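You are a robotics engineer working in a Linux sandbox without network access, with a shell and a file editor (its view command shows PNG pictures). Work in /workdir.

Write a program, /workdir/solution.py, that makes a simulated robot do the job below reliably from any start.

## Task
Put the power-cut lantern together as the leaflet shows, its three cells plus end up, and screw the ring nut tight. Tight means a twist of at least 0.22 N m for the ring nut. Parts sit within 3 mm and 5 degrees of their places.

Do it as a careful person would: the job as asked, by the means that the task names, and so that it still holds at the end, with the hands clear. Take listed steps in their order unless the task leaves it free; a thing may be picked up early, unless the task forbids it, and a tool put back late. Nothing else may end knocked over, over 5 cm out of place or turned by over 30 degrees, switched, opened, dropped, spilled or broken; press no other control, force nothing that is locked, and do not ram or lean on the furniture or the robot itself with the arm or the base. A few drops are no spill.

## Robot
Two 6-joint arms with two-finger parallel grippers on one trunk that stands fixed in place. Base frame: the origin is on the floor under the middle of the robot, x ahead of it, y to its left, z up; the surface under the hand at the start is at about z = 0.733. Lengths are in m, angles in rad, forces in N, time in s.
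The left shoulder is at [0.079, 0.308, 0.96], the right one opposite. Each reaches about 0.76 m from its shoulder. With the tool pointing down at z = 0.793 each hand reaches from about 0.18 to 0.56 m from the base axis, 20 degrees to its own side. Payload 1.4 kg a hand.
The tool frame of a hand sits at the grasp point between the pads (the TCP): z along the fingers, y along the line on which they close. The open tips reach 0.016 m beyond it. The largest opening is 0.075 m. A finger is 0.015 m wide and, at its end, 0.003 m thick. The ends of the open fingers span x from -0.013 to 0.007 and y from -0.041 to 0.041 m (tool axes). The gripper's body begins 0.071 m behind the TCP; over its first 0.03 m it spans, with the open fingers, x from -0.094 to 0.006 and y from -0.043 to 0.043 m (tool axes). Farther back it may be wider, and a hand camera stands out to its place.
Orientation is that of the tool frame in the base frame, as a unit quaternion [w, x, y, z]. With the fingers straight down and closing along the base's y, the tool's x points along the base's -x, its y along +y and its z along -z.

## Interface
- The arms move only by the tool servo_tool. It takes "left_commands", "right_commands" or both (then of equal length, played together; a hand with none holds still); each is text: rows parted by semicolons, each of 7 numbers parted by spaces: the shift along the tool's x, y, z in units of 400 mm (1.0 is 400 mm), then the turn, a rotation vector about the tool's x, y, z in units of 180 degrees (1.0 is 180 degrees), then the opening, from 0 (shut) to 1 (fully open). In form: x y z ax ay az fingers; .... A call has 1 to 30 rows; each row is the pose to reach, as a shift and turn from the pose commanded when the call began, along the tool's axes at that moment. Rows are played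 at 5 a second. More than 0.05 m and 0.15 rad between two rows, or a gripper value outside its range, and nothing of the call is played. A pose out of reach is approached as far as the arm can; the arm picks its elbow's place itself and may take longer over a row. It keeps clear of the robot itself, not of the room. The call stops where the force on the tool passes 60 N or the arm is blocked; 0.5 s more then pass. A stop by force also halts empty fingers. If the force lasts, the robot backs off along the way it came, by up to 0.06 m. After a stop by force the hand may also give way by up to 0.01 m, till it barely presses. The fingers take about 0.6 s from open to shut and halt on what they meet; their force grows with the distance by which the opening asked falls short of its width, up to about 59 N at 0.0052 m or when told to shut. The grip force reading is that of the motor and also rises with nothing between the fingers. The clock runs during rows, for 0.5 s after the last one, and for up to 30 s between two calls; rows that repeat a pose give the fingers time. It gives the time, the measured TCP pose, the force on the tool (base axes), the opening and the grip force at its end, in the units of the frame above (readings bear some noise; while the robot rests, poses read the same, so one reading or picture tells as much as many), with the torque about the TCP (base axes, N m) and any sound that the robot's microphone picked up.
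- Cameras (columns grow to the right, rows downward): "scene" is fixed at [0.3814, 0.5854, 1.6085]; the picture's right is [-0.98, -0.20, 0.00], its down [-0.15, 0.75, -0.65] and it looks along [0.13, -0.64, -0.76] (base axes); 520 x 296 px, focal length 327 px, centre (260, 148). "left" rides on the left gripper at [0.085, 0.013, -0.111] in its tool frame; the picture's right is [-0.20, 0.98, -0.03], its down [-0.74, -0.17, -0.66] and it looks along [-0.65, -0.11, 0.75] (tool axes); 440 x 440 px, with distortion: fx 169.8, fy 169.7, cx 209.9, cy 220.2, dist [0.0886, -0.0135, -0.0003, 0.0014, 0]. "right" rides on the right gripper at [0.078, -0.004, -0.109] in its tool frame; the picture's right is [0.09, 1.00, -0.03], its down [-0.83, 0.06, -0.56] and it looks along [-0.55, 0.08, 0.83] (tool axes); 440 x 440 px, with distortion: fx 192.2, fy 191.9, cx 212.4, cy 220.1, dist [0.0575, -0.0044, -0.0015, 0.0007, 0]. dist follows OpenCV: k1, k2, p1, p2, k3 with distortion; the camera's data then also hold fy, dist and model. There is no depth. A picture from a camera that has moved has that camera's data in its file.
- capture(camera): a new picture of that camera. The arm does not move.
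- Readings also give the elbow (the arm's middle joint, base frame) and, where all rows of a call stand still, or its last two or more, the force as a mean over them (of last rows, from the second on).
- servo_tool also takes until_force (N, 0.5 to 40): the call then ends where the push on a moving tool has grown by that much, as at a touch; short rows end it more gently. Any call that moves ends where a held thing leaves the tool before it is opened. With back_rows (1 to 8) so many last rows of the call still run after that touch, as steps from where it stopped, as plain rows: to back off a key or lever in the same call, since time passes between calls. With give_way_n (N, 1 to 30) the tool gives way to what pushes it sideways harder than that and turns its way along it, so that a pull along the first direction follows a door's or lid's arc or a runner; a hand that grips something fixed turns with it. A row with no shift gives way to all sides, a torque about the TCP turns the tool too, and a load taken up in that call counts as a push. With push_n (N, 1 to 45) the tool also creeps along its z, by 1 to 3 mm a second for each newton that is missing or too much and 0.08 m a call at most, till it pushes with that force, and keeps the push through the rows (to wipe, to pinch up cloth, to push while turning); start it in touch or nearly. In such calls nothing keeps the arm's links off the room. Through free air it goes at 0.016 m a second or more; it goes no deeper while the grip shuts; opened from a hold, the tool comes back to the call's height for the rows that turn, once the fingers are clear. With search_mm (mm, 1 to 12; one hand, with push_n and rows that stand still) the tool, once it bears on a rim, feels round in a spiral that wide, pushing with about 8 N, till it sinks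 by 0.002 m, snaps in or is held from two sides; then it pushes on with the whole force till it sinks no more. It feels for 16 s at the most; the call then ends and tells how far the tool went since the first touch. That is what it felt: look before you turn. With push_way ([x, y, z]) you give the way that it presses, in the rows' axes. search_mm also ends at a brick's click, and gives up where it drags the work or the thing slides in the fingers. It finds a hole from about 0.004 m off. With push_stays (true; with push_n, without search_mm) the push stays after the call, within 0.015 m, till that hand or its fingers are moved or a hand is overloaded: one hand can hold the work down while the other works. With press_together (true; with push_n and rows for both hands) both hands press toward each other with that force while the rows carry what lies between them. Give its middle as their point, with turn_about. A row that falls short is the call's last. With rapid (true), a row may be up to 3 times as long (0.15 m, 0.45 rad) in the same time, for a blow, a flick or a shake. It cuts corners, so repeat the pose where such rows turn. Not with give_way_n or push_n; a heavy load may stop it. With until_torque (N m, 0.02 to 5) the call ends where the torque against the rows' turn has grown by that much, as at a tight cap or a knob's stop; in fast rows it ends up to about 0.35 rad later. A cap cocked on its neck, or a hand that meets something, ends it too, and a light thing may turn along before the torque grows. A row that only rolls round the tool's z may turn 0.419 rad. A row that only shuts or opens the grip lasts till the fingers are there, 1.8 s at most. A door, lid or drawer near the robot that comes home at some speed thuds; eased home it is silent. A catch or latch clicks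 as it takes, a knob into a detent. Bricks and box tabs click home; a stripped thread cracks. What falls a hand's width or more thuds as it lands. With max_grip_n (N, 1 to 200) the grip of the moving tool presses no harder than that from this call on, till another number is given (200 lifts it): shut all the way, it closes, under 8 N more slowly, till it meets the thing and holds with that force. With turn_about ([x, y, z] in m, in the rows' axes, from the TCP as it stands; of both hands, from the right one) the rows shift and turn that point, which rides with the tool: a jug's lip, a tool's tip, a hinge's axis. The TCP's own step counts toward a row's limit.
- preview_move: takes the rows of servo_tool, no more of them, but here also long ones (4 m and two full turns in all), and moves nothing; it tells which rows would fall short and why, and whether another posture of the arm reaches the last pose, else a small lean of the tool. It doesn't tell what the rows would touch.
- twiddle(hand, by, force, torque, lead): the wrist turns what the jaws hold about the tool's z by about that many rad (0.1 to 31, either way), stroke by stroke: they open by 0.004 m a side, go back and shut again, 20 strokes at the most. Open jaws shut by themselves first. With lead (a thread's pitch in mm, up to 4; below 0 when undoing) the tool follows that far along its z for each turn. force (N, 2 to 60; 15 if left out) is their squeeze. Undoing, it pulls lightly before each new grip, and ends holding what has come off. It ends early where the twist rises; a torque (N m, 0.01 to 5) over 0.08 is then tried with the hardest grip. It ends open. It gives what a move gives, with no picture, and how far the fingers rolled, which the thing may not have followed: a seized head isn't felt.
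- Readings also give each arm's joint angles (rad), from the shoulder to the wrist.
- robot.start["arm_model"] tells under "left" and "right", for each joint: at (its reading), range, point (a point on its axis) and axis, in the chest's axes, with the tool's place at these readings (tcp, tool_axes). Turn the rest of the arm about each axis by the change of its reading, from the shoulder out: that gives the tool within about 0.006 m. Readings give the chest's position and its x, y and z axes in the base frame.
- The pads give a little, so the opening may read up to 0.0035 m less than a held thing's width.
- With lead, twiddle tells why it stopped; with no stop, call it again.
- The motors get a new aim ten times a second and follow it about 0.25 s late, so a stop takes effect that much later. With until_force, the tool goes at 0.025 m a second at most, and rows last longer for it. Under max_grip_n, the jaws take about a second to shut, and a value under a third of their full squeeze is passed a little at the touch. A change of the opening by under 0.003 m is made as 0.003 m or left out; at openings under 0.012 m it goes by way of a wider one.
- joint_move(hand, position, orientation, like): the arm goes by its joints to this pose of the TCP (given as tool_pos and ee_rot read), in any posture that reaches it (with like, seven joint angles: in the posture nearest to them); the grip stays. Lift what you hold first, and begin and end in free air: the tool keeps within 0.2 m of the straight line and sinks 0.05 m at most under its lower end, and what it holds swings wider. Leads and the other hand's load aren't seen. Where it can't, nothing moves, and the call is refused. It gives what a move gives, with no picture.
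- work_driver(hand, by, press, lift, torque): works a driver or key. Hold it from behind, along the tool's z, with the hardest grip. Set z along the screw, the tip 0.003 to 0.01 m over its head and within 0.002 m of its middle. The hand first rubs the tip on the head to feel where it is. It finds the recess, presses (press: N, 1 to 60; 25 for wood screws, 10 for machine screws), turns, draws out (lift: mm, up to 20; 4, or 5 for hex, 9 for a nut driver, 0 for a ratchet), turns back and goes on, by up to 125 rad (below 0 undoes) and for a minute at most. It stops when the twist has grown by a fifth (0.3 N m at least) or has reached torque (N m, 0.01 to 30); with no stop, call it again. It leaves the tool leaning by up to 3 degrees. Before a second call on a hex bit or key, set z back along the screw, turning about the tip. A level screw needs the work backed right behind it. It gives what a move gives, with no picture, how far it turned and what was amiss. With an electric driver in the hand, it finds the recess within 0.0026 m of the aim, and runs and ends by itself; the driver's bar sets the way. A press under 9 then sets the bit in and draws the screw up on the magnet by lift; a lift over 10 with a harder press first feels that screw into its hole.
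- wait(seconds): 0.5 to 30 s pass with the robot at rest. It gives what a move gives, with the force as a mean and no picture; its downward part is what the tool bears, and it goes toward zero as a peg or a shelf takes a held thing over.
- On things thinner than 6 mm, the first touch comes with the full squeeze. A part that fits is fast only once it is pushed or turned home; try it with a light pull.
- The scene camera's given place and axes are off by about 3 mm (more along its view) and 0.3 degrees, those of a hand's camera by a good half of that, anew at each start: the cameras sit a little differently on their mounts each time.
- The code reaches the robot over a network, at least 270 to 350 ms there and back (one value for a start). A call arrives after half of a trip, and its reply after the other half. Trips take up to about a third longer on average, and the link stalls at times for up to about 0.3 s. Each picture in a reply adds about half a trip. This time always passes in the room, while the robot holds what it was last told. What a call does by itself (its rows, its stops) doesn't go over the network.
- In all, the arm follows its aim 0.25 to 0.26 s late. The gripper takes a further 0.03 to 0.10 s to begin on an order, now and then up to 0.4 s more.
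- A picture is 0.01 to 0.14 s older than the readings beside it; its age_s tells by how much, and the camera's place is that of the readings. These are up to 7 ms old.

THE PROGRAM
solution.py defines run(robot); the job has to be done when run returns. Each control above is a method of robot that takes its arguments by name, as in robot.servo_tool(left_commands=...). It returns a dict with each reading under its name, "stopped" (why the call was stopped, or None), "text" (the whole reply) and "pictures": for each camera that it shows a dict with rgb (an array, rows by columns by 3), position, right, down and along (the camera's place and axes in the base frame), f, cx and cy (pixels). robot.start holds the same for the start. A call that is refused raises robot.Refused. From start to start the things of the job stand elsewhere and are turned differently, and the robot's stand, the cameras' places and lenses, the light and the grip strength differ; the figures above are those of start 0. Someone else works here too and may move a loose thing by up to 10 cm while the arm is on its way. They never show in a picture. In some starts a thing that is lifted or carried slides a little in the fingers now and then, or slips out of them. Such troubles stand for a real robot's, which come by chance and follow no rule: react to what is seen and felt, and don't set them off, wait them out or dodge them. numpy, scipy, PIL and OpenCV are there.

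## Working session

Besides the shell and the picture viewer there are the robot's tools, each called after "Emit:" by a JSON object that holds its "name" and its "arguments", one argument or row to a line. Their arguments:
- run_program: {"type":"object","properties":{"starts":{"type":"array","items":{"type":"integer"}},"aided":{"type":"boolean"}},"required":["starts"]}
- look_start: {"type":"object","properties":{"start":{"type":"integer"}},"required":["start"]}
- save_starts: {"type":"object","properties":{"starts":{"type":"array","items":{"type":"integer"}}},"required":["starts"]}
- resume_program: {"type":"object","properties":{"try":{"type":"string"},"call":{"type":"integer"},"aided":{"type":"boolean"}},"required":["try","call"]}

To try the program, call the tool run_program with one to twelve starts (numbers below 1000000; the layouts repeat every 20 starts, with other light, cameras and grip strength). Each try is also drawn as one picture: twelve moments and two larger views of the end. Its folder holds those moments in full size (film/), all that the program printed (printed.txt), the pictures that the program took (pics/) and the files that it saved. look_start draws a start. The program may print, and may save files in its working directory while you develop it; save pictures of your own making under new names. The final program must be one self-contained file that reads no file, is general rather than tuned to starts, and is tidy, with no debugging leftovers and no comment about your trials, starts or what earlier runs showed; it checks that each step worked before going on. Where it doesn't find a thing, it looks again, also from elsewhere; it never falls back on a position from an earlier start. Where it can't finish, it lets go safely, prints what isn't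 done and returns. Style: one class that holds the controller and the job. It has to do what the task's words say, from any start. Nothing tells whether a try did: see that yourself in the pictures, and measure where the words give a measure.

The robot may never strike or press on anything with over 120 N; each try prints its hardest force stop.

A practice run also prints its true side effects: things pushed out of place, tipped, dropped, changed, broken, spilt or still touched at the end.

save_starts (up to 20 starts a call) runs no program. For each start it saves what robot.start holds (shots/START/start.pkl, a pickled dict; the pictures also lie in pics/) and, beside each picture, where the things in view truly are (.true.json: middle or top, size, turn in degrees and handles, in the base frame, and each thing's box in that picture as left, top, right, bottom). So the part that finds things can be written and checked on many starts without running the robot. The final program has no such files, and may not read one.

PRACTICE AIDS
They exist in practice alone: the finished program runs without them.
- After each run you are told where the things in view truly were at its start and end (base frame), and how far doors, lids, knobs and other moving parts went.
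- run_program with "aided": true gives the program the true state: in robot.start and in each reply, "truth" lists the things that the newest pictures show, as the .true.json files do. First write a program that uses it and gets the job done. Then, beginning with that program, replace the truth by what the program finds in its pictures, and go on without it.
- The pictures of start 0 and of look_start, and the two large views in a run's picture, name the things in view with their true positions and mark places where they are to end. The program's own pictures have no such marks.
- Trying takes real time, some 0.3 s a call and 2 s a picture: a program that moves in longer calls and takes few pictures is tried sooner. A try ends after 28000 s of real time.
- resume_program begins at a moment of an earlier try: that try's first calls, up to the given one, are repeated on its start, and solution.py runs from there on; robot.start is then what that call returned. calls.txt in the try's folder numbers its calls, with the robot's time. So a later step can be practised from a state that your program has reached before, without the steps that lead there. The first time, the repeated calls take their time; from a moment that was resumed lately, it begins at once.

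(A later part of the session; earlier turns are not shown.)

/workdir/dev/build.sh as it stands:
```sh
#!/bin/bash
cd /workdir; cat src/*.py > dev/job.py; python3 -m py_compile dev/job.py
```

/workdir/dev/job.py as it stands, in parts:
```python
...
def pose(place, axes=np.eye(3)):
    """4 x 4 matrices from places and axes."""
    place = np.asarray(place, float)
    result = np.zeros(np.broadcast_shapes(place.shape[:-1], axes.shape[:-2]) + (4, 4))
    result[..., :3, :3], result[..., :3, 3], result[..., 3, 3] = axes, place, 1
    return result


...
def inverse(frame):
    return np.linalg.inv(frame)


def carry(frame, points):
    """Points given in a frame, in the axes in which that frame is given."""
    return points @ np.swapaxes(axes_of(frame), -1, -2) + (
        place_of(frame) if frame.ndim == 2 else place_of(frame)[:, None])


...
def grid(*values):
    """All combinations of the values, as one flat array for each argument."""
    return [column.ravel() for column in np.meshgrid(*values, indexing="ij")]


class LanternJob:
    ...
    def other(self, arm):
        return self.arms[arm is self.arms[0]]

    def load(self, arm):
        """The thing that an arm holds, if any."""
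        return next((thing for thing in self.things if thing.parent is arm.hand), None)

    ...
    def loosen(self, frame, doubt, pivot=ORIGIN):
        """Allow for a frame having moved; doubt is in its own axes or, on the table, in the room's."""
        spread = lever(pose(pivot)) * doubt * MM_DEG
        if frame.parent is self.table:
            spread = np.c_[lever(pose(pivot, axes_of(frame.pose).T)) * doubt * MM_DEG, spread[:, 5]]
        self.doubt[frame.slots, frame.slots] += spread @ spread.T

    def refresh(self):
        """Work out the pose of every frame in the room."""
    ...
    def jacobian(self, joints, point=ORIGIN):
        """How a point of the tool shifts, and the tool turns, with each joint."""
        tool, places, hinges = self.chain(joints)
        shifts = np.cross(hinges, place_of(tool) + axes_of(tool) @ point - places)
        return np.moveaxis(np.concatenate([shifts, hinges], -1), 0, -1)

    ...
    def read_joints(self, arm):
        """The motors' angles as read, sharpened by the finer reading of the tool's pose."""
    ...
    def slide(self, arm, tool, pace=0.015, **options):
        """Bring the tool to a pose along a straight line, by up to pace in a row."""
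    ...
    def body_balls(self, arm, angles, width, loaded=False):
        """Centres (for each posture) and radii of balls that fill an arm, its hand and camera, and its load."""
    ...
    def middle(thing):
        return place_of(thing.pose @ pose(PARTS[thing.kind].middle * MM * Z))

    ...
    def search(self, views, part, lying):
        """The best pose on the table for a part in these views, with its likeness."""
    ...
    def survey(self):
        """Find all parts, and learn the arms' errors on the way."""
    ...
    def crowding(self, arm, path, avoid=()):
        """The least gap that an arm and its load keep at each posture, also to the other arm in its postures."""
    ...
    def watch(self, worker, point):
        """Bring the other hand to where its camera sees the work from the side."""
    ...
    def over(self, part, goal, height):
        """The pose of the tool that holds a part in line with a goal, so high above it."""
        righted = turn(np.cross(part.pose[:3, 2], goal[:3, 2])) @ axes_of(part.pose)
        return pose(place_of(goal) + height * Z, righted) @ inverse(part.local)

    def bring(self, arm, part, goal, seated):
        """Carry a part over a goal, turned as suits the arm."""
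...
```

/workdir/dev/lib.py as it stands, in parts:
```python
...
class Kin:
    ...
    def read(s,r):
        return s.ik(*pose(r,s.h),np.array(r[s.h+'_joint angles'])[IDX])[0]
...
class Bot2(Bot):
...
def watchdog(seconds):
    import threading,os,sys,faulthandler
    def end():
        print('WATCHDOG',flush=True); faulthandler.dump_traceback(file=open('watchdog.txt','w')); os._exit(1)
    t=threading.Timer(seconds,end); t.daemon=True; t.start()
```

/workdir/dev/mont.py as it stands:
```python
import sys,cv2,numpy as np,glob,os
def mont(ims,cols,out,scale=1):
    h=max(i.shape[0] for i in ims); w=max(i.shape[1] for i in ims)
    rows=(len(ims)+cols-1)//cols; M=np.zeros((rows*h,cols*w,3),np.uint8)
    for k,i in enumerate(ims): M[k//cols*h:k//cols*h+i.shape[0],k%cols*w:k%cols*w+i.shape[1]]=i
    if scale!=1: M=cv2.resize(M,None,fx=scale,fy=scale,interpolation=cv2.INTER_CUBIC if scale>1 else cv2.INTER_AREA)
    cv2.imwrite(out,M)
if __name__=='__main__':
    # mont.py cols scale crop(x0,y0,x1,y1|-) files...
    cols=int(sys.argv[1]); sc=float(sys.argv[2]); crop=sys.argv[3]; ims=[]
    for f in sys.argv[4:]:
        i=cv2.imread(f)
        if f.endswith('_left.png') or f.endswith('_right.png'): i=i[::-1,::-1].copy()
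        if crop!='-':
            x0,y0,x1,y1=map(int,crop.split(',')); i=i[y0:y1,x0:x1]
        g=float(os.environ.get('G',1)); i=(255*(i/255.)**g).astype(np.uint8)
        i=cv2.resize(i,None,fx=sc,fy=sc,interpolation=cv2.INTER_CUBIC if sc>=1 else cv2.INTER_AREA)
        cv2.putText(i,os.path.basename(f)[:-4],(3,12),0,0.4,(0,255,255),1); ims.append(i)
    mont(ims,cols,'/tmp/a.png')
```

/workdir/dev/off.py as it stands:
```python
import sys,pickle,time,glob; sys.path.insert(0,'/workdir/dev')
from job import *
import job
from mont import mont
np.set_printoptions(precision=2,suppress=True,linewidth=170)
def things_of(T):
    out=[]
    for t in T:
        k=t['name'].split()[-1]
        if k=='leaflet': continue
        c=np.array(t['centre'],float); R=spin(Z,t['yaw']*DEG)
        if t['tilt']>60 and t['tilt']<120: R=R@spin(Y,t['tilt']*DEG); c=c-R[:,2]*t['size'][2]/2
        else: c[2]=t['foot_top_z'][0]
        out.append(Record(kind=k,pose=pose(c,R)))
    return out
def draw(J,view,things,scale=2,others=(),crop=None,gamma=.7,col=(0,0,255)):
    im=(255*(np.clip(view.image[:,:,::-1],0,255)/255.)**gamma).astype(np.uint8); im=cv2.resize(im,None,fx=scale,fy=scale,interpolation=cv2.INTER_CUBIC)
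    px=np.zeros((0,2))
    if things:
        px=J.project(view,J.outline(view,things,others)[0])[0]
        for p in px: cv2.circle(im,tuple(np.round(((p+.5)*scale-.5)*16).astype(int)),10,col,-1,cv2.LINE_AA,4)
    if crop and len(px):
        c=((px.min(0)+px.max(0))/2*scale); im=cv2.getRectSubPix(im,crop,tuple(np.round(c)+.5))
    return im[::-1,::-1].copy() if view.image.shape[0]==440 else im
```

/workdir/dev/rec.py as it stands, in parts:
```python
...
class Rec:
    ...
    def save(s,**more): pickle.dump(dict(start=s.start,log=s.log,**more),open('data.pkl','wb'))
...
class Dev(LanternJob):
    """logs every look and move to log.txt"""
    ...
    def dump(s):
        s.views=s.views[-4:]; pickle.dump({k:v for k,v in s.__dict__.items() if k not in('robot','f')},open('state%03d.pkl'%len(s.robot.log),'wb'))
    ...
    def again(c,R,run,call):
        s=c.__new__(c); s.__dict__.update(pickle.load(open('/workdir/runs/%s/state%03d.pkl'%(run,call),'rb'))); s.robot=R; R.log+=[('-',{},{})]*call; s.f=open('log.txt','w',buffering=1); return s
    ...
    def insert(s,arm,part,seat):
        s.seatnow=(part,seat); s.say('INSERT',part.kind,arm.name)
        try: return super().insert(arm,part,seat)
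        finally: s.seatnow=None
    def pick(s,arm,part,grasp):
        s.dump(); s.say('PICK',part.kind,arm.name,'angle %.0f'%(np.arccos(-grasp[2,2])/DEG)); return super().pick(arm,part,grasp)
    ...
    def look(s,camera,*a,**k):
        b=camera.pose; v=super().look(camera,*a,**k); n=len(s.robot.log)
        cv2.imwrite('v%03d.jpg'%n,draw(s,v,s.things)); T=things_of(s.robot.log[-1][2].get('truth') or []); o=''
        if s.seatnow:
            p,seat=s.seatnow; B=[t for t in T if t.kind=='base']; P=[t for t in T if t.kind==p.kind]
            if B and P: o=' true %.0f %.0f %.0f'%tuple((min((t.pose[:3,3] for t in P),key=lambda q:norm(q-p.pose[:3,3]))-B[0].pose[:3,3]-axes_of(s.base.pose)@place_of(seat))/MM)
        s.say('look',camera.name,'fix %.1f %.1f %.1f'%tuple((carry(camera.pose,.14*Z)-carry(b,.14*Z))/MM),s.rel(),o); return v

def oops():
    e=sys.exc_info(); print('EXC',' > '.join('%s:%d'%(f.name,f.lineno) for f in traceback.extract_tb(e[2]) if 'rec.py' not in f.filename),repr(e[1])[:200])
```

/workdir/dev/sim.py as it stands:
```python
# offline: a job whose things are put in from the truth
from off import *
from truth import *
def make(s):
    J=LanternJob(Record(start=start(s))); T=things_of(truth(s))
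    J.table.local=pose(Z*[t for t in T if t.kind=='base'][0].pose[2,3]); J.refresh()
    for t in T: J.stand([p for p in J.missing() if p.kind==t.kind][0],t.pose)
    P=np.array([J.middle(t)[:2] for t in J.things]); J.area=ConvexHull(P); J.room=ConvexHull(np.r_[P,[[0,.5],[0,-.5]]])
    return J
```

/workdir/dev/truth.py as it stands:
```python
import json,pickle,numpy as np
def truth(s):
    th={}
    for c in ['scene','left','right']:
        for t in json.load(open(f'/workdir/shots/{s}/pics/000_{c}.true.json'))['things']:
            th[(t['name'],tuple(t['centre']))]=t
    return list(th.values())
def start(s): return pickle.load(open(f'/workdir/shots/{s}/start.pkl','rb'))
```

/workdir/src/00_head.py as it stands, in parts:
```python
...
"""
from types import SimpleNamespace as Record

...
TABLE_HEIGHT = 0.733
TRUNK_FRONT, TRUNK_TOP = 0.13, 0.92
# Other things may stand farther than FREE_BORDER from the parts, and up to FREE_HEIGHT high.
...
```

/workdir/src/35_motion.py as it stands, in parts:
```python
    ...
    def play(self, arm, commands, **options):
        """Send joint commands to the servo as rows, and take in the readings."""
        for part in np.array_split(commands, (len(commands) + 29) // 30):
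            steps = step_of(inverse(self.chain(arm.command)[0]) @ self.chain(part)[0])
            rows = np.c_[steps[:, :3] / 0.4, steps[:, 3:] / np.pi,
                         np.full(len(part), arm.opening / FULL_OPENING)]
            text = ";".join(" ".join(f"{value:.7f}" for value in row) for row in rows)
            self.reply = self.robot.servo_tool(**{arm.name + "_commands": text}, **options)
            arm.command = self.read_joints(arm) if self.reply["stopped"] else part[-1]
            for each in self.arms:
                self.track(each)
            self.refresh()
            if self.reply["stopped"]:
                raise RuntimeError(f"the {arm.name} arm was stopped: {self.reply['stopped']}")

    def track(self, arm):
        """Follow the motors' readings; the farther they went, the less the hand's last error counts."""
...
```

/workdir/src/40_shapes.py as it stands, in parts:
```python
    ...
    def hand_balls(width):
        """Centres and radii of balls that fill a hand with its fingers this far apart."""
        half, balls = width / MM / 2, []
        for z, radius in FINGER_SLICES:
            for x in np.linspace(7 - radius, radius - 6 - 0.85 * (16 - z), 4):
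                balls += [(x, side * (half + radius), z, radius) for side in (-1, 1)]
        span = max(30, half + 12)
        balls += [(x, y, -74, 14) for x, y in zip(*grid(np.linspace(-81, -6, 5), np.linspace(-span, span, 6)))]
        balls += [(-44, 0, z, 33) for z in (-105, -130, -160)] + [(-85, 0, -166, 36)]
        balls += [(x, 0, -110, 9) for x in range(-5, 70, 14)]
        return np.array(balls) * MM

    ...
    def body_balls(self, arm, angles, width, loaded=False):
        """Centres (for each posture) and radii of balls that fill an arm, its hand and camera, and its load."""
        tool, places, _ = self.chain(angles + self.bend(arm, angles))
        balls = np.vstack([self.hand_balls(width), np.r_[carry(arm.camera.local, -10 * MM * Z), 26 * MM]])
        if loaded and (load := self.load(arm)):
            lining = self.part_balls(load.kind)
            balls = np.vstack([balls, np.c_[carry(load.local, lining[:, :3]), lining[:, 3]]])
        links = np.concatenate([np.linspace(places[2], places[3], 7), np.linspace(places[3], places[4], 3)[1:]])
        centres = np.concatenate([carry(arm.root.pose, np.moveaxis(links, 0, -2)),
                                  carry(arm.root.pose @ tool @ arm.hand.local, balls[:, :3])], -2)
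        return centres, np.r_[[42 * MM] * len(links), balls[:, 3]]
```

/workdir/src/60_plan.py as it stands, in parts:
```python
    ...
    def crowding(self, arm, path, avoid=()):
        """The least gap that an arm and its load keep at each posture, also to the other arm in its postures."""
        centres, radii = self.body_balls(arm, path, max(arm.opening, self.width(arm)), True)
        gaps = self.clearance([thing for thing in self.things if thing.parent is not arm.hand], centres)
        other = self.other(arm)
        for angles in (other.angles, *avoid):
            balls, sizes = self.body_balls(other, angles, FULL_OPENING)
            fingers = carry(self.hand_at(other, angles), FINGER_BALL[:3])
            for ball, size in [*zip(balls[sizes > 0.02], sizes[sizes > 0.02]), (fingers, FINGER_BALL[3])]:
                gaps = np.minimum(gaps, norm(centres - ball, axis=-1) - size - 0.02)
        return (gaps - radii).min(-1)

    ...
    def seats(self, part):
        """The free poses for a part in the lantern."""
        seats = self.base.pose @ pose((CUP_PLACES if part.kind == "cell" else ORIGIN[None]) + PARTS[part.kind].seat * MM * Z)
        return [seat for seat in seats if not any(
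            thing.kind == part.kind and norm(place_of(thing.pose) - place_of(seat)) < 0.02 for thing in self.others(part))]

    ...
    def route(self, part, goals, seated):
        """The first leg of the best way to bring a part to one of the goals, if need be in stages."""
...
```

```bash
cd /workdir/dev; cat > t10.py <<'E'
from sim import *
import re
np.set_printoptions(precision=0,suppress=True,linewidth=200)
O=pickle.load(open('../runs/014_start0/probe.pkl','rb')); J=make(0); a,b=J.arms
hit=[];free=[];oh=[];of=[]
for ph,path,t,qb in O:
    m=re.search(r"\(row (\d+): the arm would meet the (\w+)",t); n=int(m[1])-1 if m else 30
    free+=list(path[:n])
    if m and m[2]=='robot': hit.append(path[n])
    c,r=J.body_balls(a,path,.075); c2,r2=J.body_balls(b,qb,.075); g=(norm(c[:,:,None]-c2,axis=-1)-r[:,None]-r2).min((1,2))
    of.append(g[:n].min())
    if m and m[2]=='other': oh.append(g[n])
print('other hit',np.sort(oh)/MM,'free',np.sort(of)[:20]/MM)
H,r=J.body_balls(a,np.array(hit),.075); F,_=J.body_balls(a,np.array(free),.075)
def d(c,x,z0,z1): return (np.hypot(np.maximum(c[...,0]-x,0),c[...,2]-c[...,2].clip(z0,z1))-r)
best=sorted(((d(H,x,z0,z1).min(1)>np.percentile(d(F,x,z0,z1).min(1),.3)).sum(),x,z0,z1) for x in np.arange(.08,.17,.01) for z0 in(.7,.84,.88) for z1 in np.arange(.88,.95,.01))
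print(best[:4]); _,x,z0,z1=best[0]
D=d(H,x,z0,z1); k=np.argsort(D.min(1)); print(D.min(1)[k]/MM); print(np.sort(d(F,x,z0,z1).min(1))[:40]/MM)
for i in k[-14:]: print(D[i].min()//MM,D[i].argmin(),H[i,D[i].argmin()]/MM,'cam',H[i,-1]/MM,'tcp',H[i,9]/MM,hit[i]/DEG)
E
python3 t10.py
```

```text
other hit [-37. -26. -22. -22. -21. -21. -21. -20. -19. -14. -13. -13. -13. -12. -11. -11.  -7.  -7.  -7.  -6.  -5.  -5.   0.   1.   5.   5.   6.   7.   8.  10.  12.  24.  30.  32.  41.  55.] free [-32. -26. -21. -19. -19. -16. -15. -14. -13. -12. -10.  -9.  -8.  -6.  -5.  -4.  -3.  -3.   1.   2.]
[(np.int64(48), np.float64(0.15999999999999998), 0.7, np.float64(0.9400000000000001)), (np.int64(48), np.float64(0.15999999999999998), 0.84, np.float64(0.9400000000000001)), (np.int64(51), np.float64(0.14999999999999997), 0.7, np.float64(0.9400000000000001)), (np.int64(51), np.float64(0.14999999999999997), 0.84, np.float64(0.9400000000000001))]
[-42. -42. -33. -33. -33. -27. -27. -26. -26. -26. -26. -26. -26. -26. -26. -26. -26. -26. -26. -26. -26. -26. -26. -25. -25. -21. -19. -14. -14. -14. -14. -14. -14. -14. -14. -14. -14. -14. -14.
 -14. -14. -14. -14. -13. -12. -12. -11. -11. -11. -11. -11. -10.  -9.  -9.  -8.  -7.  -7.  -7.  -5.  -2.  -2.  -2.  -2.  -1.  -1.   0.   1.   2.   3.   3.   4.]
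[-42. -42. -42. -42. -42. -42. -40. -38. -36. -33. -29. -28. -26. -26. -26. -26. -26. -26. -26. -26. -26. -26. -26. -26. -26. -26. -26. -26. -26. -26. -26. -26. -26. -26. -26. -26. -26. -26. -26.
 -26.]
-7.0 110 [167.  91. 928.] cam [ 82.  31. 971.] tcp [183.  -1. 843.] [-57.  10. 123.  44.   0. -74.]
-5.0 79 [166. 144. 852.] cam [274. 252. 780.] tcp [163. 127. 774.] [-24.  16. 149.  18. -53.  88.]
-3.0 33 [159. 363. 834.] cam [124. 425. 975.] tcp [154. 364. 823.] [ 24.   8. 138.  49.   9.  32.]
-3.0 81 [172. 166. 860.] cam [266. 266. 989.] tcp [216. 278. 831.] [-47.  13. 139.  45.  28.  55.]
-3.0 81 [172. -13. 889.] cam [286.  69. 762.] tcp [166. -46. 769.] [-51.  31. 133. -18. -52.  50.]
-2.0 15 [160. -27. 858.] cam [329.   5. 862.] tcp [166. -24. 849.] [-54.  33.  96.  61. -51. 102.]
-2.0 9 [160. 158. 837.] cam [116. 239. 975.] tcp [160. 158. 837.] [-30.   1. 139.  48.  -7. -14.]
-2.0 10 [148. 322. 940.] cam [ 233.  290. 1072.] tcp [194. 386. 942.] [ 48. -39. 136.  82.   1. -97.]
0.0 81 [174.  43. 811.] cam [259. 182. 907.] tcp [201. 150. 754.] [-58.  34. 121.  39.  12.  40.]
1.0 9 [163. 187. 853.] cam [186. 270. 996.] tcp [163. 187. 853.] [-28.  17. 124.  63.  -7.  11.]
2.0 9 [164.  94. 846.] cam [169. 182. 987.] tcp [164.  94. 846.] [-49.  17. 117.  56.  -5.  -2.]
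2.0 9 [164. 131. 848.] cam [ 189.  189. 1002.] tcp [164. 131. 848.] [-32.  31. 114.  70. -13. -12.]
3.0 9 [165. 130. 815.] cam [210. 185. 965.] tcp [165. 130. 815.] [-38.  41. 108.  68. -10.  -2.]
4.0 105 [178. 192. 860.] cam [230. 266. 945.] tcp [179. 246. 788.] [-44.  27. 132.  46.  16.  32.]
```

```bash
cd /workdir/dev; cat >> t10.py <<'E'
print('----')
def d(c,x,z0,z1,R): return np.minimum(np.hypot(np.maximum(c[...,0]-x,0),c[...,2]-c[...,2].clip(z0,z1)),norm(c-[.06,.3,.94],axis=-1)-R)-r
for nb in (None,-7):
  best=sorted(((d(H,*p)[:,:nb].min(1)>0).sum()+(d(F[::2],*p)[:,:nb].min(1)<-.006).sum()*.3,*p) for p in zip(*grid([.15,.16,.17],[.7,.78,.82],[.89,.9,.91,.92,.93],[.07,.1])))
  print(np.array(best[:3])*1000)
D=d(H,.168,.7,.925,.1); k=np.argsort(D.min(1))
for i in k[-6:]: print(D[i].min()//MM,D[i].argmin(),H[i,D[i].argmin()]/MM,'cam',H[i,-1]/MM,'tcp',H[i,9]/MM,hit[i]/DEG)
for ph,path,t,qb in O:
    m=re.search(r"\(row (\d+): the arm would meet the other",t)
    if m:
        c,r=J.body_balls(a,path[int(m[1])-1],.075); c2,r2=J.body_balls(b,qb,.075); g=(norm(c[:,None]-c2,axis=-1)-r[:,None]-r2)
        if g.min()>.009: print(ph,g.min()//MM,np.unravel_index(g.argmin(),g.shape),len(r),norm(c[-1]-c2[-1])//MM,t[t.index('short by'):][:20])
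E
python3 t10.py | sed -n '/----/,$p'
```

```text
----
[[16100.   170.   700.   890.    70.]
 [16100.   170.   780.   890.    70.]
 [16100.   170.   820.   890.    70.]]
[[15100.   170.   700.   890.    70.]
 [15100.   170.   780.   890.    70.]
 [15100.   170.   820.   890.    70.]]
-5.0 57 [167. 359. 852.] cam [124. 425. 975.] tcp [154. 364. 823.] [ 24.   8. 138.  49.   9.  32.]
-5.0 73 [174.  76. 903.] cam [169. 182. 987.] tcp [164.  94. 846.] [-49.  17. 117.  56.  -5.  -2.]
-4.0 105 [178. 192. 860.] cam [230. 266. 945.] tcp [179. 246. 788.] [-44.  27. 132.  46.  16.  32.]
-3.0 33 [168. 185. 864.] cam [186. 270. 996.] tcp [163. 187. 853.] [-28.  17. 124.  63.  -7.  11.]
-2.0 17 [167. 130. 851.] cam [ 189.  189. 1002.] tcp [164. 131. 848.] [-32.  31. 114.  70. -13. -12.]
-2.0 17 [167. 129. 817.] cam [210. 185. 965.] tcp [165. 130. 815.] [-38.  41. 108.  68. -10.  -2.]
1 11.0 (np.int64(114), np.int64(92)) 122 340.0 short by 0.021 m and
1 32.0 (np.int64(86), np.int64(66)) 122 336.0 short by 0.007 m and
1 40.0 (np.int64(114), np.int64(110)) 122 261.0 short by 0.026 m and
1 24.0 (np.int64(114), np.int64(86)) 122 240.0 short by 0.017 m and
1 10.0 (np.int64(81), np.int64(70)) 122 219.0 short by 0.007 m and
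1 54.0 (np.int64(114), np.int64(5)) 122 174.0 short by 0.019 m and
1 29.0 (np.int64(114), np.int64(6)) 122 286.0 short by 0.009 m and
```

```bash
cd /workdir; python3 - <<'E'
def sub(p,a,b):
    p='/workdir/src/'+p; s=open(p).read(); assert s.count(a)==1,(p,a,s.count(a)); open(p,'w').write(s.replace(a,b))
sub('00_head.py','0.13, 0.92','0.168, 0.925')
sub('40_shapes.py',' + [(-85, 0, -166, 36)]','')
sub('40_shapes.py','tool, places, _ = self','tool, places, hinges = self')
sub('40_shapes.py','''np.linspace(places[3], places[4], 3)[1:]])''','''
                                np.linspace(places[3], places[4] + 0.036 * hinges[4], 3)[1:]])''')
sub('60_plan.py','- size - 0.02)','- size - 0.025)')
sub('35_motion.py','''            arm.command = self.read_joints(arm) if self.reply["stopped"] else part[-1]
            for each in self.arms:
                self.track(each)
            self.refresh()
            if self.reply["stopped"]:
                raise RuntimeError(f"the {arm.name} arm was stopped: {self.reply['stopped']}")
''','''            trouble = self.reply["stopped"] or "out of reach" in self.reply["text"] and "a pose was out of reach"
            arm.command = self.read_joints(arm) if trouble else part[-1]
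            if trouble and not self.reply["stopped"]:
                self.hold_still(arm)
            for each in self.arms:
                self.track(each)
            self.refresh()
            if trouble:
                raise RuntimeError(trouble)

    def hold_still(self, arm):
        """Make the pose that is read the commanded one."""
        with suppress(self.robot.Refused):
            self.reply = self.robot.joint_move(
                hand=arm.name, position=self.reply[arm.name + "_tool_pos"],
                orientation=self.reply[arm.name + "_ee_rot"], like=self.reply[arm.name + "_joint angles"])
''')
sub('00_head.py','from types import','from contextlib import suppress\nfrom types import')
E
cat > dev/ed.py <<'E'
def sub(p,a,b):
    p='/workdir/src/'+p if '/' not in p else p; s=open(p).read(); assert s.count(a)==1,(p,a,s.count(a)); open(p,'w').write(s.replace(a,b))
def method(p,name,text):
    "replace (or with text='' delete) a method, decorators included"
    import re
    p='/workdir/src/'+p; s=open(p).read()
    m=re.search(r'(    @staticmethod\n)?    def %s\(.*?\n(?=    @staticmethod\n|    def |    # ---|\Z)'%name,s,re.S); assert m,(p,name)
    open(p,'w').write(s[:m.start()]+(text.strip('\n')+'\n\n' if text else '')+s[m.end():])
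E
dev/build.sh
cat > solution.py <<'E'
import sys; sys.path.insert(0,'/workdir/dev')
from rec import *
def run(robot):
    watchdog(1500); R=Rec(robot); J=Dev(R)
    try:
        J.survey()
        P=np.array([J.middle(t)[:2] for t in J.things]); J.area=ConvexHull(P); J.room=ConvexHull(np.r_[P,[[0,.5],[0,-.5]]])
        for p in J.parts[1:]:
            leg=J.route(p,J.seats(p),True); print(p.kind,'%.1f'%leg.cost,leg.last,end='; ')
            if not(leg.last and leg.cost<99): break
            seat=inverse(J.base.pose)@leg.goal
            J.pick(leg.arm,p,leg.grasp)
            if p.kind!='nut': J.insert(leg.arm,p,seat)
    except Exception: oops()
    J.dump(); R.save()
E
```

```text
(no output)
```

Emit:
{"name": "run_program", "arguments": {
  "starts": [6,12,26,32,33,7],
  "aided": true
}}

```text
start 6: the program ran to its end; ended at 184 s after 76 calls; force stops 0; side effects: none; picture: runs/015_start6/film.png
truly, at the start (base frame, m): lantern base middle [0.478, -0.182, 0.82], turned -27.0 degrees; dry cell middle [0.507, -0.013, 0.758], turned -37.0 degrees; dry cell middle [0.472, 0.193, 0.758], turned 164.0 degrees; dry cell middle [0.39, -0.362, 0.758], turned -17.0 degrees; battery housing middle [0.656, -0.02, 0.767], turned 86.0 degrees; light tower middle [0.359, -0.456, 0.753], turned -11.0 degrees; lantern globe middle [0.613, 0.162, 0.762], turned -91.0 degrees; lantern hood middle [0.494, -0.409, 0.742], turned 78.0 degrees; ring nut middle [0.445, -0.077, 0.742], turned 19.0 degrees
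truly, at the end (base frame, m): lantern base middle [0.478, -0.182, 0.82], turned -27.0 degrees; dry cell middle [0.451, -0.184, 0.774], turned -31.0 degrees; dry cell middle [0.492, 0.261, 0.758], turned 165.0 degrees; dry cell middle [0.491, -0.157, 0.774], turned 61.0 degrees; battery housing middle [0.656, -0.02, 0.767], turned 86.0 degrees; light tower middle [0.359, -0.456, 0.753], turned -11.0 degrees; lantern globe middle [0.613, 0.162, 0.762], turned -91.0 degrees; lantern hood middle [0.494, -0.409, 0.742], turned 78.0 degrees; ring nut middle [0.445, -0.077, 0.742], turned 19.0 degrees
cell 2.1 True; cell 2.6 True; cell 2.5 True; EXC run:12 > pick:1127 RuntimeError('the grip on the cell reads 0 mm')

start 12: the program ran to its end; ended at 497 s after 215 calls; force stops 0; side effects: ln nut is still touched; picture: runs/015_start12/film.png
truly, at the start (base frame, m): lantern base middle [0.425, -0.02, 0.816], turned -92.0 degrees; dry cell middle [0.446, 0.221, 0.755], turned 2.0 degrees; dry cell middle [0.486, 0.178, 0.755], turned 162.0 degrees; dry cell middle [0.558, 0.364, 0.755], turned -132.0 degrees; battery housing middle [0.605, 0.124, 0.763], turned -25.0 degrees; light tower middle [0.187, -0.14, 0.749], turned -116.0 degrees; lantern globe middle [0.308, 0.116, 0.758], turned -96.0 degrees; lantern hood middle [0.342, -0.196, 0.738], turned -96.0 degrees; ring nut middle [0.496, -0.23, 0.738], turned -44.0 degrees
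truly, at the end (base frame, m): lantern base middle [0.426, -0.02, 0.816], turned -92.0 degrees; battery housing middle [0.426, -0.02, 0.779], turned -32.0 degrees; light tower middle [0.425, -0.02, 0.843], turned 46.0 degrees; lantern globe middle [0.426, -0.02, 0.84], turned -145.0 degrees; lantern hood middle [0.426, -0.021, 0.882], turned -67.0 degrees; ring nut middle [0.493, -0.23, 0.774], turned 9.0 degrees; leaflet middle [0.753, -0.101, 0.857], turned -122.0 degrees
cell 2.2 True; cell 2.4 True; cell 3.4 True; housing 5.1 True; tower 2.8 True; globe 2.2 True; hood 2.5 True; nut 4.8 True;

start 26: the program ran to its end; ended at 216 s after 88 calls; force stops 0; side effects: ln nut on the floor; picture: runs/015_start26/film.png
truly, at the start (base frame, m): lantern base middle [0.478, -0.182, 0.82], turned -27.0 degrees; dry cell middle [0.507, -0.013, 0.758], turned -37.0 degrees; dry cell middle [0.472, 0.193, 0.758], turned 164.0 degrees; dry cell middle [0.39, -0.362, 0.758], turned -17.0 degrees; battery housing middle [0.656, -0.02, 0.767], turned 86.0 degrees; light tower middle [0.359, -0.456, 0.753], turned -11.0 degrees; lantern globe middle [0.613, 0.162, 0.762], turned -91.0 degrees; lantern hood middle [0.494, -0.409, 0.742], turned 78.0 degrees; ring nut middle [0.445, -0.077, 0.742], turned 19.0 degrees
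truly, at the end (base frame, m): lantern base middle [0.478, -0.182, 0.82], turned -27.0 degrees; dry cell middle [0.558, 0.018, 0.744], turned 57.0 degrees; dry cell middle [0.464, 0.185, 0.758], turned 165.0 degrees; dry cell middle [0.452, -0.184, 0.774], turned -59.0 degrees; battery housing middle [0.656, -0.02, 0.767], turned 86.0 degrees; light tower middle [0.359, -0.456, 0.753], turned -11.0 degrees; lantern globe middle [0.613, 0.162, 0.762], turned -91.0 degrees; lantern hood middle [0.494, -0.409, 0.742], turned 78.0 degrees
cell 2.3 True; cell 2.2 True; cell 2.5 True;   #88 stopped in row 9 (right hand): the held thing left the tool; the commanded pose is now the measured one
EXC run:12 > pick:1131 > slide:460 > follow:428 > play:386 RuntimeError('stopped in row 9 (right hand): the held thing left the tool; the commanded pose is now the measured one')

start 32: the program ran to its end; ended at 218 s after 98 calls; force stops 0; side effects: ln cell0 is still touched; picture: runs/015_start32/film.png
truly, at the start (base frame, m): lantern base middle [0.425, -0.02, 0.816], turned -92.0 degrees; dry cell middle [0.446, 0.221, 0.755], turned 2.0 degrees; dry cell middle [0.486, 0.178, 0.755], turned 162.0 degrees; dry cell middle [0.558, 0.364, 0.755], turned -132.0 degrees; battery housing middle [0.605, 0.124, 0.763], turned -25.0 degrees; light tower middle [0.187, -0.14, 0.749], turned -116.0 degrees; lantern globe middle [0.308, 0.116, 0.758], turned -96.0 degrees; lantern hood middle [0.342, -0.196, 0.738], turned -96.0 degrees; ring nut middle [0.496, -0.23, 0.738], turned -44.0 degrees; leaflet middle [0.753, -0.102, 0.857], turned -122.0 degrees
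truly, at the end (base frame, m): lantern base middle [0.426, -0.02, 0.816], turned -92.0 degrees; dry cell middle [0.414, -0.043, 0.788], turned 73.0 degrees; dry cell middle [0.486, 0.178, 0.755], turned 162.0 degrees; dry cell middle [0.413, 0.003, 0.771], turned 137.0 degrees; battery housing middle [0.605, 0.124, 0.763], turned -25.0 degrees; light tower middle [0.187, -0.14, 0.749], turned -116.0 degrees; lantern globe middle [0.308, 0.116, 0.758], turned -96.0 degrees; lantern hood middle [0.342, -0.196, 0.738], turned -96.0 degrees; ring nut middle [0.496, -0.23, 0.738], turned -44.0 degrees; leaflet middle [0.753, -0.102, 0.857], turned -122.0 degrees
cell 2.1 True; cell 2.5 True; EXC run:13 > insert:1203 RuntimeError("the cell doesn't go in")

start 33: the program ran to its end; ended at 503 s after 177 calls; force stops 0; side effects: ln shell is still touched; picture: runs/015_start33/film.png
truly, at the start (base frame, m): lantern base middle [0.559, -0.124, 0.823], turned -3.0 degrees; dry cell middle [0.537, 0.14, 0.762], turned 41.0 degrees; dry cell middle [0.514, -0.239, 0.762], turned 3.0 degrees; dry cell middle [0.412, -0.244, 0.762], turned -180.0 degrees; battery housing middle [0.636, 0.082, 0.77], turned -121.0 degrees; light tower middle [0.47, 0.012, 0.756], turned 38.0 degrees; lantern globe middle [0.46, 0.131, 0.765], turned -69.0 degrees; lantern hood middle [0.415, -0.102, 0.745], turned 64.0 degrees; ring nut middle [0.565, -0.301, 0.745], turned -74.0 degrees
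truly, at the end (base frame, m): lantern base middle [0.56, -0.121, 0.823], turned 1.0 degrees; dry cell middle [0.559, -0.093, 0.778], turned -31.0 degrees; dry cell middle [0.536, -0.135, 0.778], turned -14.0 degrees; dry cell middle [0.583, -0.134, 0.778], turned -9.0 degrees; battery housing middle [0.587, -0.147, 0.886], turned -111.0 degrees; light tower middle [0.47, 0.012, 0.756], turned 38.0 degrees; lantern globe middle [0.46, 0.131, 0.765], turned -69.0 degrees; lantern hood middle [0.415, -0.102, 0.745], turned 64.0 degrees; ring nut middle [0.565, -0.301, 0.745], turned -74.0 degrees; leaflet middle [0.828, -0.14, 0.864], turned -98.0 degrees
cell 2.2 True; cell 2.4 True; cell 3.5 True; housing 5.3 True; EXC run:13 > insert:1203 RuntimeError("the housing doesn't go in")

start 7: the program ran to its end; ended at 471 s after 201 calls; force stops 0; side effects: none; picture: runs/015_start7/film.png
truly, at the start (base frame, m): lantern base middle [0.518, 0.05, 0.822], turned 50.0 degrees; dry cell middle [0.429, -0.118, 0.761], turned 168.0 degrees; dry cell middle [0.355, 0.259, 0.761], turned -62.0 degrees; dry cell middle [0.492, -0.128, 0.761], turned 96.0 degrees; battery housing middle [0.545, 0.335, 0.769], turned -171.0 degrees; light tower middle [0.572, 0.189, 0.755], turned 142.0 degrees; lantern globe middle [0.555, -0.205, 0.764], turned 72.0 degrees; lantern hood middle [0.676, -0.147, 0.744], turned -11.0 degrees; ring nut middle [0.681, 0.073, 0.744], turned -7.0 degrees
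truly, at the end (base frame, m): lantern base middle [0.518, 0.05, 0.822], turned 50.0 degrees; battery housing middle [0.519, 0.05, 0.785], turned 165.0 degrees; light tower middle [0.519, 0.05, 0.849], turned 121.0 degrees; lantern globe middle [0.519, 0.05, 0.846], turned 96.0 degrees; lantern hood middle [0.518, 0.05, 0.888], turned 13.0 degrees; ring nut middle [0.681, 0.073, 0.744], turned -7.0 degrees; leaflet middle [0.893, 0.095, 0.863], turned -83.0 degrees
cell 2.0 True; cell 2.3 True; cell 4.4 True; housing 5.1 True; tower 1.9 True; globe 2.0 True; hood 2.6 True; nut 8.6 False;
```

```bash
cd /workdir/runs; f(){ sed -E 's/ F \[[^]]*\]//; s/lift //' ; }; sed -n '18,200p' 015_start26/log.txt | f | awk 'NR<32 || NR>58' | cut -c1-120; echo; tail -52 015_start32/log.txt | head -26 | f; echo; grep -A26 'PICK housing' 015_start33/log.txt | f
```

```text
#17 t66 PICK cell right angle 50
#18 t71 l travel park miss -1.1 -0.3 3.5 0.00 w 75.0  
#19 t77 r travel pick miss 1.1 -0.9 -2.1 0.00 w 55.0  
#20 t77 look right fix 2.8 0.2 -0.1  
#21 t80 r slide pick miss -2.9 1.4 -1.5 0.00 w 55.0  
#22 t80 look right fix -0.6 -1.1 -0.3  
#23 t83 r slide settle miss -0.1 0.5 -1.9 0.00 w 55.0  
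#25 t87 r slide pick miss -2.3 0.6 -1.1 0.00 w 32.3  
#26 t87 look right fix -1.0 0.7 -0.8  
#26 t87 INSERT cell right
#27 t93 r travel bring miss -1.4 -0.4 -0.6 0.58 w 32.3  rel -1.4 -0.8 80.0 tilt 0.1 0.2 
#28 t93 look right fix 1.7 -0.3 -0.7  rel -0.4 -1.6 79.7 tilt 0.2 0.4  true 1 -2 79
#29 t100 l travel watch miss 0.3 0.2 0.0 0.00 w 75.0  rel -0.5 -1.6 79.7 tilt 0.2 0.4 
#30 t100 look left fix 2.2 1.3 -1.3  rel -0.5 -1.6 79.8 tilt 0.3 0.4  true 1 -2 79
#31 t103 r slide insert miss -0.0 -0.2 -1.7 0.70 w 32.3  rel -0.4 -0.3 19.3 tilt 0.3 0.2 
#32 t103 look right fix 0.9 0.1 0.1  rel -0.3 -0.4 19.2 tilt 1.2 0.1  true 2 -1 18
#33 t103 look left fix -0.6 0.8 -0.2  rel 0.1 -0.4 19.2 tilt 1.1 0.1  true 2 -1 18
#34 t107 r slide insert miss 0.3 0.3 -0.0 0.70 w 32.3  rel 0.2 0.4 6.0 tilt 0.1 -0.1 
#35 t109 r slide insert miss -0.1 0.2 2.7 0.70 w 32.3  rel 0.0 0.4 -0.4 tilt -0.2 -0.2 
#36 t109 look left fix -0.2 0.4 -0.0  rel -0.0 0.3 -0.2 tilt -0.3 -0.2  true 1 0 -1
#38 t114 r slide release miss 0.7 0.1 1.6 0.00 w 42.1  rel -0.0 0.3 -0.2 tilt -0.3 -0.2 
#39 t114 look right fix 0.8 -0.3 1.0  rel 0.1 -0.5 0.3 tilt -0.1 0.2  true 2 -1 0
#40 t114 look left fix -0.1 0.3 -0.0  rel 0.5 -0.5 -0.1 tilt 0.1 0.3  true 2 -1 0
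#40 t114 PICK cell left angle 50
#41 t121 r travel park miss -0.9 0.5 3.0 0.00 w 42.1  
#42 t128 l travel pick miss -1.5 0.8 0.5 0.00 w 55.0  
#43 t128 look left fix -2.3 -0.2 0.1  
#44 t131 l slide pick miss -0.3 0.4 -0.3 0.00 w 55.0  
#45 t131 look left fix -0.7 0.7 -0.1  
#46 t134 l slide settle miss 0.3 -0.1 1.6 0.00 w 55.0  
#48 t138 l slide pick miss -5.5 4.5 -11.6 0.00 w 32.3  
#75 t184 look right fix -0.1 0.1 0.0  rel 6.0 -7.2 12.2 tilt -1.2 1.8  true 6 -7 16
#77 t190 l slide release miss -1.2 1.8 -6.4 0.00 w 42.1  rel 6.0 -7.2 12.2 tilt -1.2 1.8 
#78 t190 look left fix -1.0 -1.7 -0.0  rel 4.3 -7.2 10.4 tilt -1.8 1.7  true -39 -26 -0
#79 t190 look right fix -0.0 0.1 -0.1  rel 4.4 -7.4 10.2 tilt -1.6 1.3  true -39 -26 -0
#79 t190 PICK cell right angle 50
#81 t199 l travel park miss -2.4 -0.9 2.7 0.00 w 42.1  
#82 t206 r travel pick miss -0.2 -0.4 2.0 0.00 w 55.2  
#83 t206 look right fix -0.3 0.8 -1.1  
#84 t209 r slide pick miss 0.4 0.4 1.8 0.00 w 55.2  
#85 t209 look right fix 0.2 0.4 -0.3  
#86 t212 r slide settle miss 0.1 -0.1 1.4 0.00 w 55.2  
#88 t216 r slide pick miss -0.4 -0.5 -2.5 0.00 w 14.5  

#46 t123 l slide pick miss -6.1 -0.0 -4.7 0.00 w 55.0  
#47 t123 look left fix 0.4 1.2 -0.0  
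#48 t126 l slide settle miss 1.6 -0.1 1.6 0.00 w 55.0  
#49 t128 l slide settle miss 1.6 0.3 0.4 0.00 w 55.0  
#50 t130 l slide settle miss -1.4 0.6 -2.0 0.00 w 55.0  
#51 t132 l slide settle miss 1.0 -2.1 1.4 0.00 w 55.0  
#53 t136 l slide pick miss -4.9 -0.2 -3.4 0.00 w 32.2  
#54 t136 look left fix -1.7 -0.9 -2.1  
#54 t136 INSERT cell left
#56 t147 l travel bring miss 0.5 2.2 -1.7 0.58 w 31.9  rel -0.1 3.6 80.8 tilt 0.3 0.0 
#57 t147 look left fix 1.0 -1.9 0.8  rel -2.0 2.1 79.6 tilt 1.0 -0.4  true 3 3 75
#58 t152 r travel watch miss 1.1 0.8 -0.5 0.00 w 75.0  rel -1.7 1.8 79.6 tilt 0.9 -0.3 
#59 t152 look right fix -0.4 1.1 0.7  rel -1.3 1.9 79.4 tilt 1.1 -0.3  true 3 3 75
#60 t155 l slide insert miss -1.2 0.6 -1.2 0.69 w 31.9  rel -1.1 0.9 19.7 tilt -0.2 -0.1 
#61 t155 look left fix 0.9 1.4 1.5  rel 0.1 2.3 20.9 tilt -0.0 0.9  true 4 5 17
#62 t155 look right fix 0.1 -0.1 -0.1  rel -0.1 2.3 20.9 tilt 0.1 0.9  true 4 5 17
#63 t158 l slide settle miss 0.2 1.0 1.6 0.69 w 31.9  rel 0.4 1.2 20.5 tilt -0.3 -0.1 
#64 t160 l slide settle miss 2.0 -2.0 2.8 0.69 w 31.9  rel 2.4 -2.3 21.8 tilt -0.5 0.3 
#65 t162 l slide settle miss 2.5 -2.4 2.5 0.69 w 31.9  rel 2.9 -2.6 21.4 tilt -0.5 0.2 
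#66 t164 l slide settle miss 2.0 -1.6 2.2 0.69 w 31.9  rel 2.5 -1.9 21.2 tilt -0.6 0.3 
#67 t166 l slide insert miss 2.4 -1.5 12.8 0.69 w 31.9  rel 3.6 -1.6 18.7 tilt -1.3 0.0 
#68 t168 l slide insert miss -0.7 -4.3 1.8 0.69 w 31.9  rel -1.2 -5.5 22.8 tilt 0.5 1.4 
#69 t168 look left fix -0.7 -0.6 -1.5  rel -2.2 -6.4 21.0 tilt 0.3 2.0  true 1 -4 17
#70 t168 look right fix 0.1 -0.0 0.0  rel -2.3 -6.5 21.0 tilt 0.4 2.1  true 1 -4 17
#71 t172 l slide settle miss -1.0 1.4 1.6 0.69 w 31.9  rel -1.3 1.5 20.6 tilt 0.3 -0.1 
#72 t174 l slide settle miss 0.5 1.1 0.7 0.69 w 31.9  rel 0.5 1.5 19.7 tilt 0.0 -0.4 

#97 t239 PICK housing left angle 60
#99 t248 r travel park miss -1.4 0.4 3.2 0.00 w 42.1  
#100 t253 l travel pick miss -0.4 -0.1 -2.9 0.00 w 49.2  
#101 t253 look left fix -0.7 -1.7 -2.4  
#102 t256 l slide pick miss 0.4 -0.1 1.4 0.00 w 49.2  
#103 t256 look left fix 2.6 1.0 1.1  
#104 t259 l slide settle miss -0.0 0.5 1.1 0.00 w 49.2  
#106 t263 l slide pick miss -3.5 0.6 -10.3 0.00 w 38.0  
#107 t263 look left fix -1.7 0.6 -2.1  
#107 t263 INSERT housing left
#108 t270 l travel bring miss -1.3 1.2 -2.1 0.49 w 38.0  rel -2.1 1.9 189.6 tilt 0.4 -0.5 
#109 t270 look left fix -0.1 0.4 0.4  rel -2.5 2.7 190.5 tilt 0.5 -0.7  true 0 0 194
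#110 t274 r travel watch miss -0.2 0.5 -1.4 0.00 w 42.1  rel -2.5 2.6 191.6 tilt 0.4 -0.6 
#111 t274 look right fix 3.1 -1.6 0.1  rel -0.3 0.7 194.1 tilt -0.2 -0.8  true 0 0 194
#112 t279 l slide insert miss 1.0 -0.5 2.9 0.77 w 38.0  rel 1.3 -0.4 116.6 tilt -0.4 0.3 
#113 t279 look left fix 1.4 0.4 0.4  rel 2.3 0.4 116.8 tilt 0.1 -0.3  true 2 0 117
#114 t279 look right fix -0.4 -0.2 -0.7  rel 2.6 0.3 117.0 tilt -0.0 -0.1  true 2 0 117
#115 t282 l slide settle miss -0.5 0.5 -2.3 0.77 w 38.0  rel -0.6 0.6 109.7 tilt 0.1 -0.1 
#116 t284 l slide settle miss -0.6 -0.2 -1.1 0.77 w 38.0  rel -0.7 -0.2 110.9 tilt 0.1 0.0 
#117 t287 l slide insert miss 0.3 -1.8 6.7 0.77 w 38.0  rel 0.9 -2.7 105.7 tilt -0.4 0.6 
#118 t289 l slide insert miss -0.9 -0.9 -0.5 0.77 w 38.0  rel -1.0 -0.9 113.4 tilt 0.1 0.1 
#119 t289 look left fix -0.1 0.1 0.1  rel -2.1 -0.4 113.3 tilt 0.7 -0.3  true -2 -1 110
#120 t289 look right fix -0.1 -0.1 0.1  rel -1.6 -0.7 112.7 tilt 0.6 -0.2  true -2 -1 110
#121 t292 l slide settle miss -0.2 -1.1 -2.7 0.77 w 38.0  rel -0.2 -0.9 109.3 tilt -0.0 -0.1 
#122 t294 l slide settle miss -0.8 -0.8 -0.2 0.77 w 38.0  rel -1.1 -0.8 111.8 tilt 0.2 -0.0 
#123 t297 l slide insert miss 0.5 -2.7 5.8 0.77 w 38.0  rel 1.3 -3.5 104.8 tilt -0.6 0.6 
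#124 t300 l slide insert miss 21.2 -22.9 79.6 0.77 w 38.0  rel 34.6 -34.5 96.7 tilt -9.7 8.3 
```

```bash
cd /workdir; ls runs/015_start12/state*; grep -A12 'PICK nut' runs/015_start12/log.txt | cut -c1-100; cat > solution.py <<'E'
import sys; sys.path.insert(0,'/workdir/dev')
from rec import *
def run(robot):
    watchdog(900); R=Rec(robot); J=Dev.again(R,'015_start12',215)
    try:
        p=J.parts[-1]; a=[a for a in J.arms if J.load(a)][0]; w=J.other(a); seat=pose(.171*Z); J.seatnow=(p,seat)
        J.bring(a,p,J.base.pose@seat,True); J.watch(a,carry(J.base.pose,.184*Z)); J.look(w.camera); print(a.angles/DEG)
        def go(h,pace=.003): J.slide(a,J.over(p,J.base.pose@seat,h*MM),pace)
        def see(): J.loosen(p,[1,.3,1,.5,2,.5],carry(inverse(p.local),PAD)); J.look(a.camera); J.look(w.camera)
        go(25); see(); go(18); see(); J.dump(); go(4); see()
    except Exception: oops()
    J.dump(); R.save(); print(open('log.txt').read())
E
```

```text
runs/015_start12/state017.pkl
runs/015_start12/state042.pkl
runs/015_start12/state068.pkl
runs/015_start12/state097.pkl
runs/015_start12/state127.pkl
runs/015_start12/state152.pkl
runs/015_start12/state176.pkl
runs/015_start12/state204.pkl
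runs/015_start12/state215.pkl
#204 t467 PICK nut right angle 90
#205 t475 l travel park miss -1.3 -0.6 3.5 lift 0.00 w 45.6 F [0.0, -1.6, -2.4]  
#207 t484 r travel pick miss -0.6 0.8 2.2 lift 0.00 w 50.4 F [-6.2, -1.0, 0.2]  
#208 t484 look right fix -1.6 1.2 -0.9  
#209 t487 r slide pick miss 0.8 -1.0 -1.3 lift 0.00 w 50.4 F [1.6, 0.1, 0.9]  
#210 t487 look right fix 0.2 0.1 0.9  
#211 t489 r slide settle miss -2.7 -0.5 -0.3 lift 0.00 w 50.4 F [-2.0, -1.1, 1.6]  
#212 t491 r slide settle miss -0.7 0.1 -0.9 lift 0.00 w 50.4 F [0.5, -0.6, 1.5]  
#214 t496 r slide pick miss -2.4 -0.2 -3.0 lift 0.00 w 27.3 F [-0.5, -1.2, -2.2]  
#215 t496 look right fix -0.3 0.0 -0.0  
```

Emit:
{"name": "resume_program", "arguments": {
  "try": "015_start12",
  "call": 215,
  "aided": true
}}

```text
start 12: the program ran to its end; ended at 521 s after 7 calls; force stops 0; side effects: ln nut is still touched; picture: runs/016_start12/film.png
truly, at the start (base frame, m): lantern base middle [0.425, -0.02, 0.816], turned -92.0 degrees; dry cell middle [0.446, 0.221, 0.755], turned 2.0 degrees; dry cell middle [0.486, 0.178, 0.755], turned 162.0 degrees; dry cell middle [0.558, 0.364, 0.755], turned -132.0 degrees; battery housing middle [0.605, 0.124, 0.763], turned -25.0 degrees; light tower middle [0.187, -0.14, 0.749], turned -116.0 degrees; lantern globe middle [0.308, 0.116, 0.758], turned -96.0 degrees; lantern hood middle [0.342, -0.196, 0.738], turned -96.0 degrees; ring nut middle [0.496, -0.23, 0.738], turned -44.0 degrees
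truly, at the end (base frame, m): lantern base middle [0.426, -0.02, 0.816], turned -92.0 degrees; battery housing middle [0.426, -0.02, 0.779], turned -32.0 degrees; light tower middle [0.425, -0.02, 0.843], turned 46.0 degrees; lantern globe middle [0.426, -0.02, 0.84], turned -145.0 degrees; lantern hood middle [0.426, -0.021, 0.882], turned -67.0 degrees; ring nut middle [0.425, -0.02, 0.943], turned -93.0 degrees; leaflet middle [0.753, -0.101, 0.857], turned -122.0 degrees
[ 16.912   31.5942 125.2752 -66.344   68.825    1.3611]
  #221 right hand out of reach, approached as far as the arm can: row 11 (row 11: the arm would meet the other arm; short by 0.003 m and 0.0 rad)
EXC run:10 > go:8 > slide:460 > follow:428 > play:386 RuntimeError('a pose was out of reach')
#217 t509 r travel bring miss 0.8 0.1 1.5 lift 0.46 w 27.3 F [0.0, -0.2, 1.4]  rel 0.4 0.3 42.6 tilt -0.7 -0.0 
#218 t509 look right fix 0.9 -0.1 0.9  rel 1.2 0.4 43.7 tilt -1.1 -0.0  true -0 -0 44
#219 t516 l travel watch miss 0.8 -2.4 0.1 lift 0.00 w 45.6 F [-1.5, 4.7, -1.5]  rel 1.2 0.4 43.9 tilt -1.2 -0.0 
#220 t516 look left fix -1.2 -1.6 2.0  rel 1.2 -0.0 43.6 tilt -1.2 -0.0  true -0 -0 44
#222 t521 r slide go miss -0.3 -0.1 2.0 lift 0.41 w 27.3 F [0.1, 0.5, 0.5]  rel -0.3 -0.1 27.0 tilt -0.3 -0.1
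```

```bash
cd /workdir/dev; cat > t11.py <<'E'
from rec import *
import os; os.chdir('/tmp')
J=Dev.again(Record(log=[]),'016_start12',222); a,b=J.arms
c,r=J.body_balls(a,a.angles,.045); c2,r2=J.body_balls(b,b.angles,.027); g=(norm(c[:,None]-c2,axis=-1)-r[:,None]-r2); print(g.min(),np.unravel_index(g.argmin(),g.shape),len(r),a.angles/DEG,a.hand.pose[:3,3],b.hand.pose[:3,3],a.offsets/DEG,b.offsets/DEG)
print(J.crowding(a,a.angles[None]))
E
python3 t11.py; ls ../runs/016_start12/film; python3 mont.py 1 1.5 - ../runs/016_start12/film/$(ls ../runs/016_start12/film | tail -1)
```

```text
0.06491213284934577 (np.int64(8), np.int64(1)) 121 [-68.398   23.2364  74.3603  72.8166  38.2915 -80.7642] [ 0.2826 -0.0454  1.001 ] [ 0.4295 -0.019   0.9309] [-0.1336  0.347   0.6531  0.6358  2.4005  1.2074] [ 0.4186  0.2542 -0.1114 -2.9307  0.8568  0.4845]
[0.0377]
00_0s.png
01_25s.png
02_71s.png
03_93s.png
04_125s.png
05_151s.png
06_192s.png
07_228s.png
08_296s.png
09_350s.png
10_446s.png
11_521s.png
```

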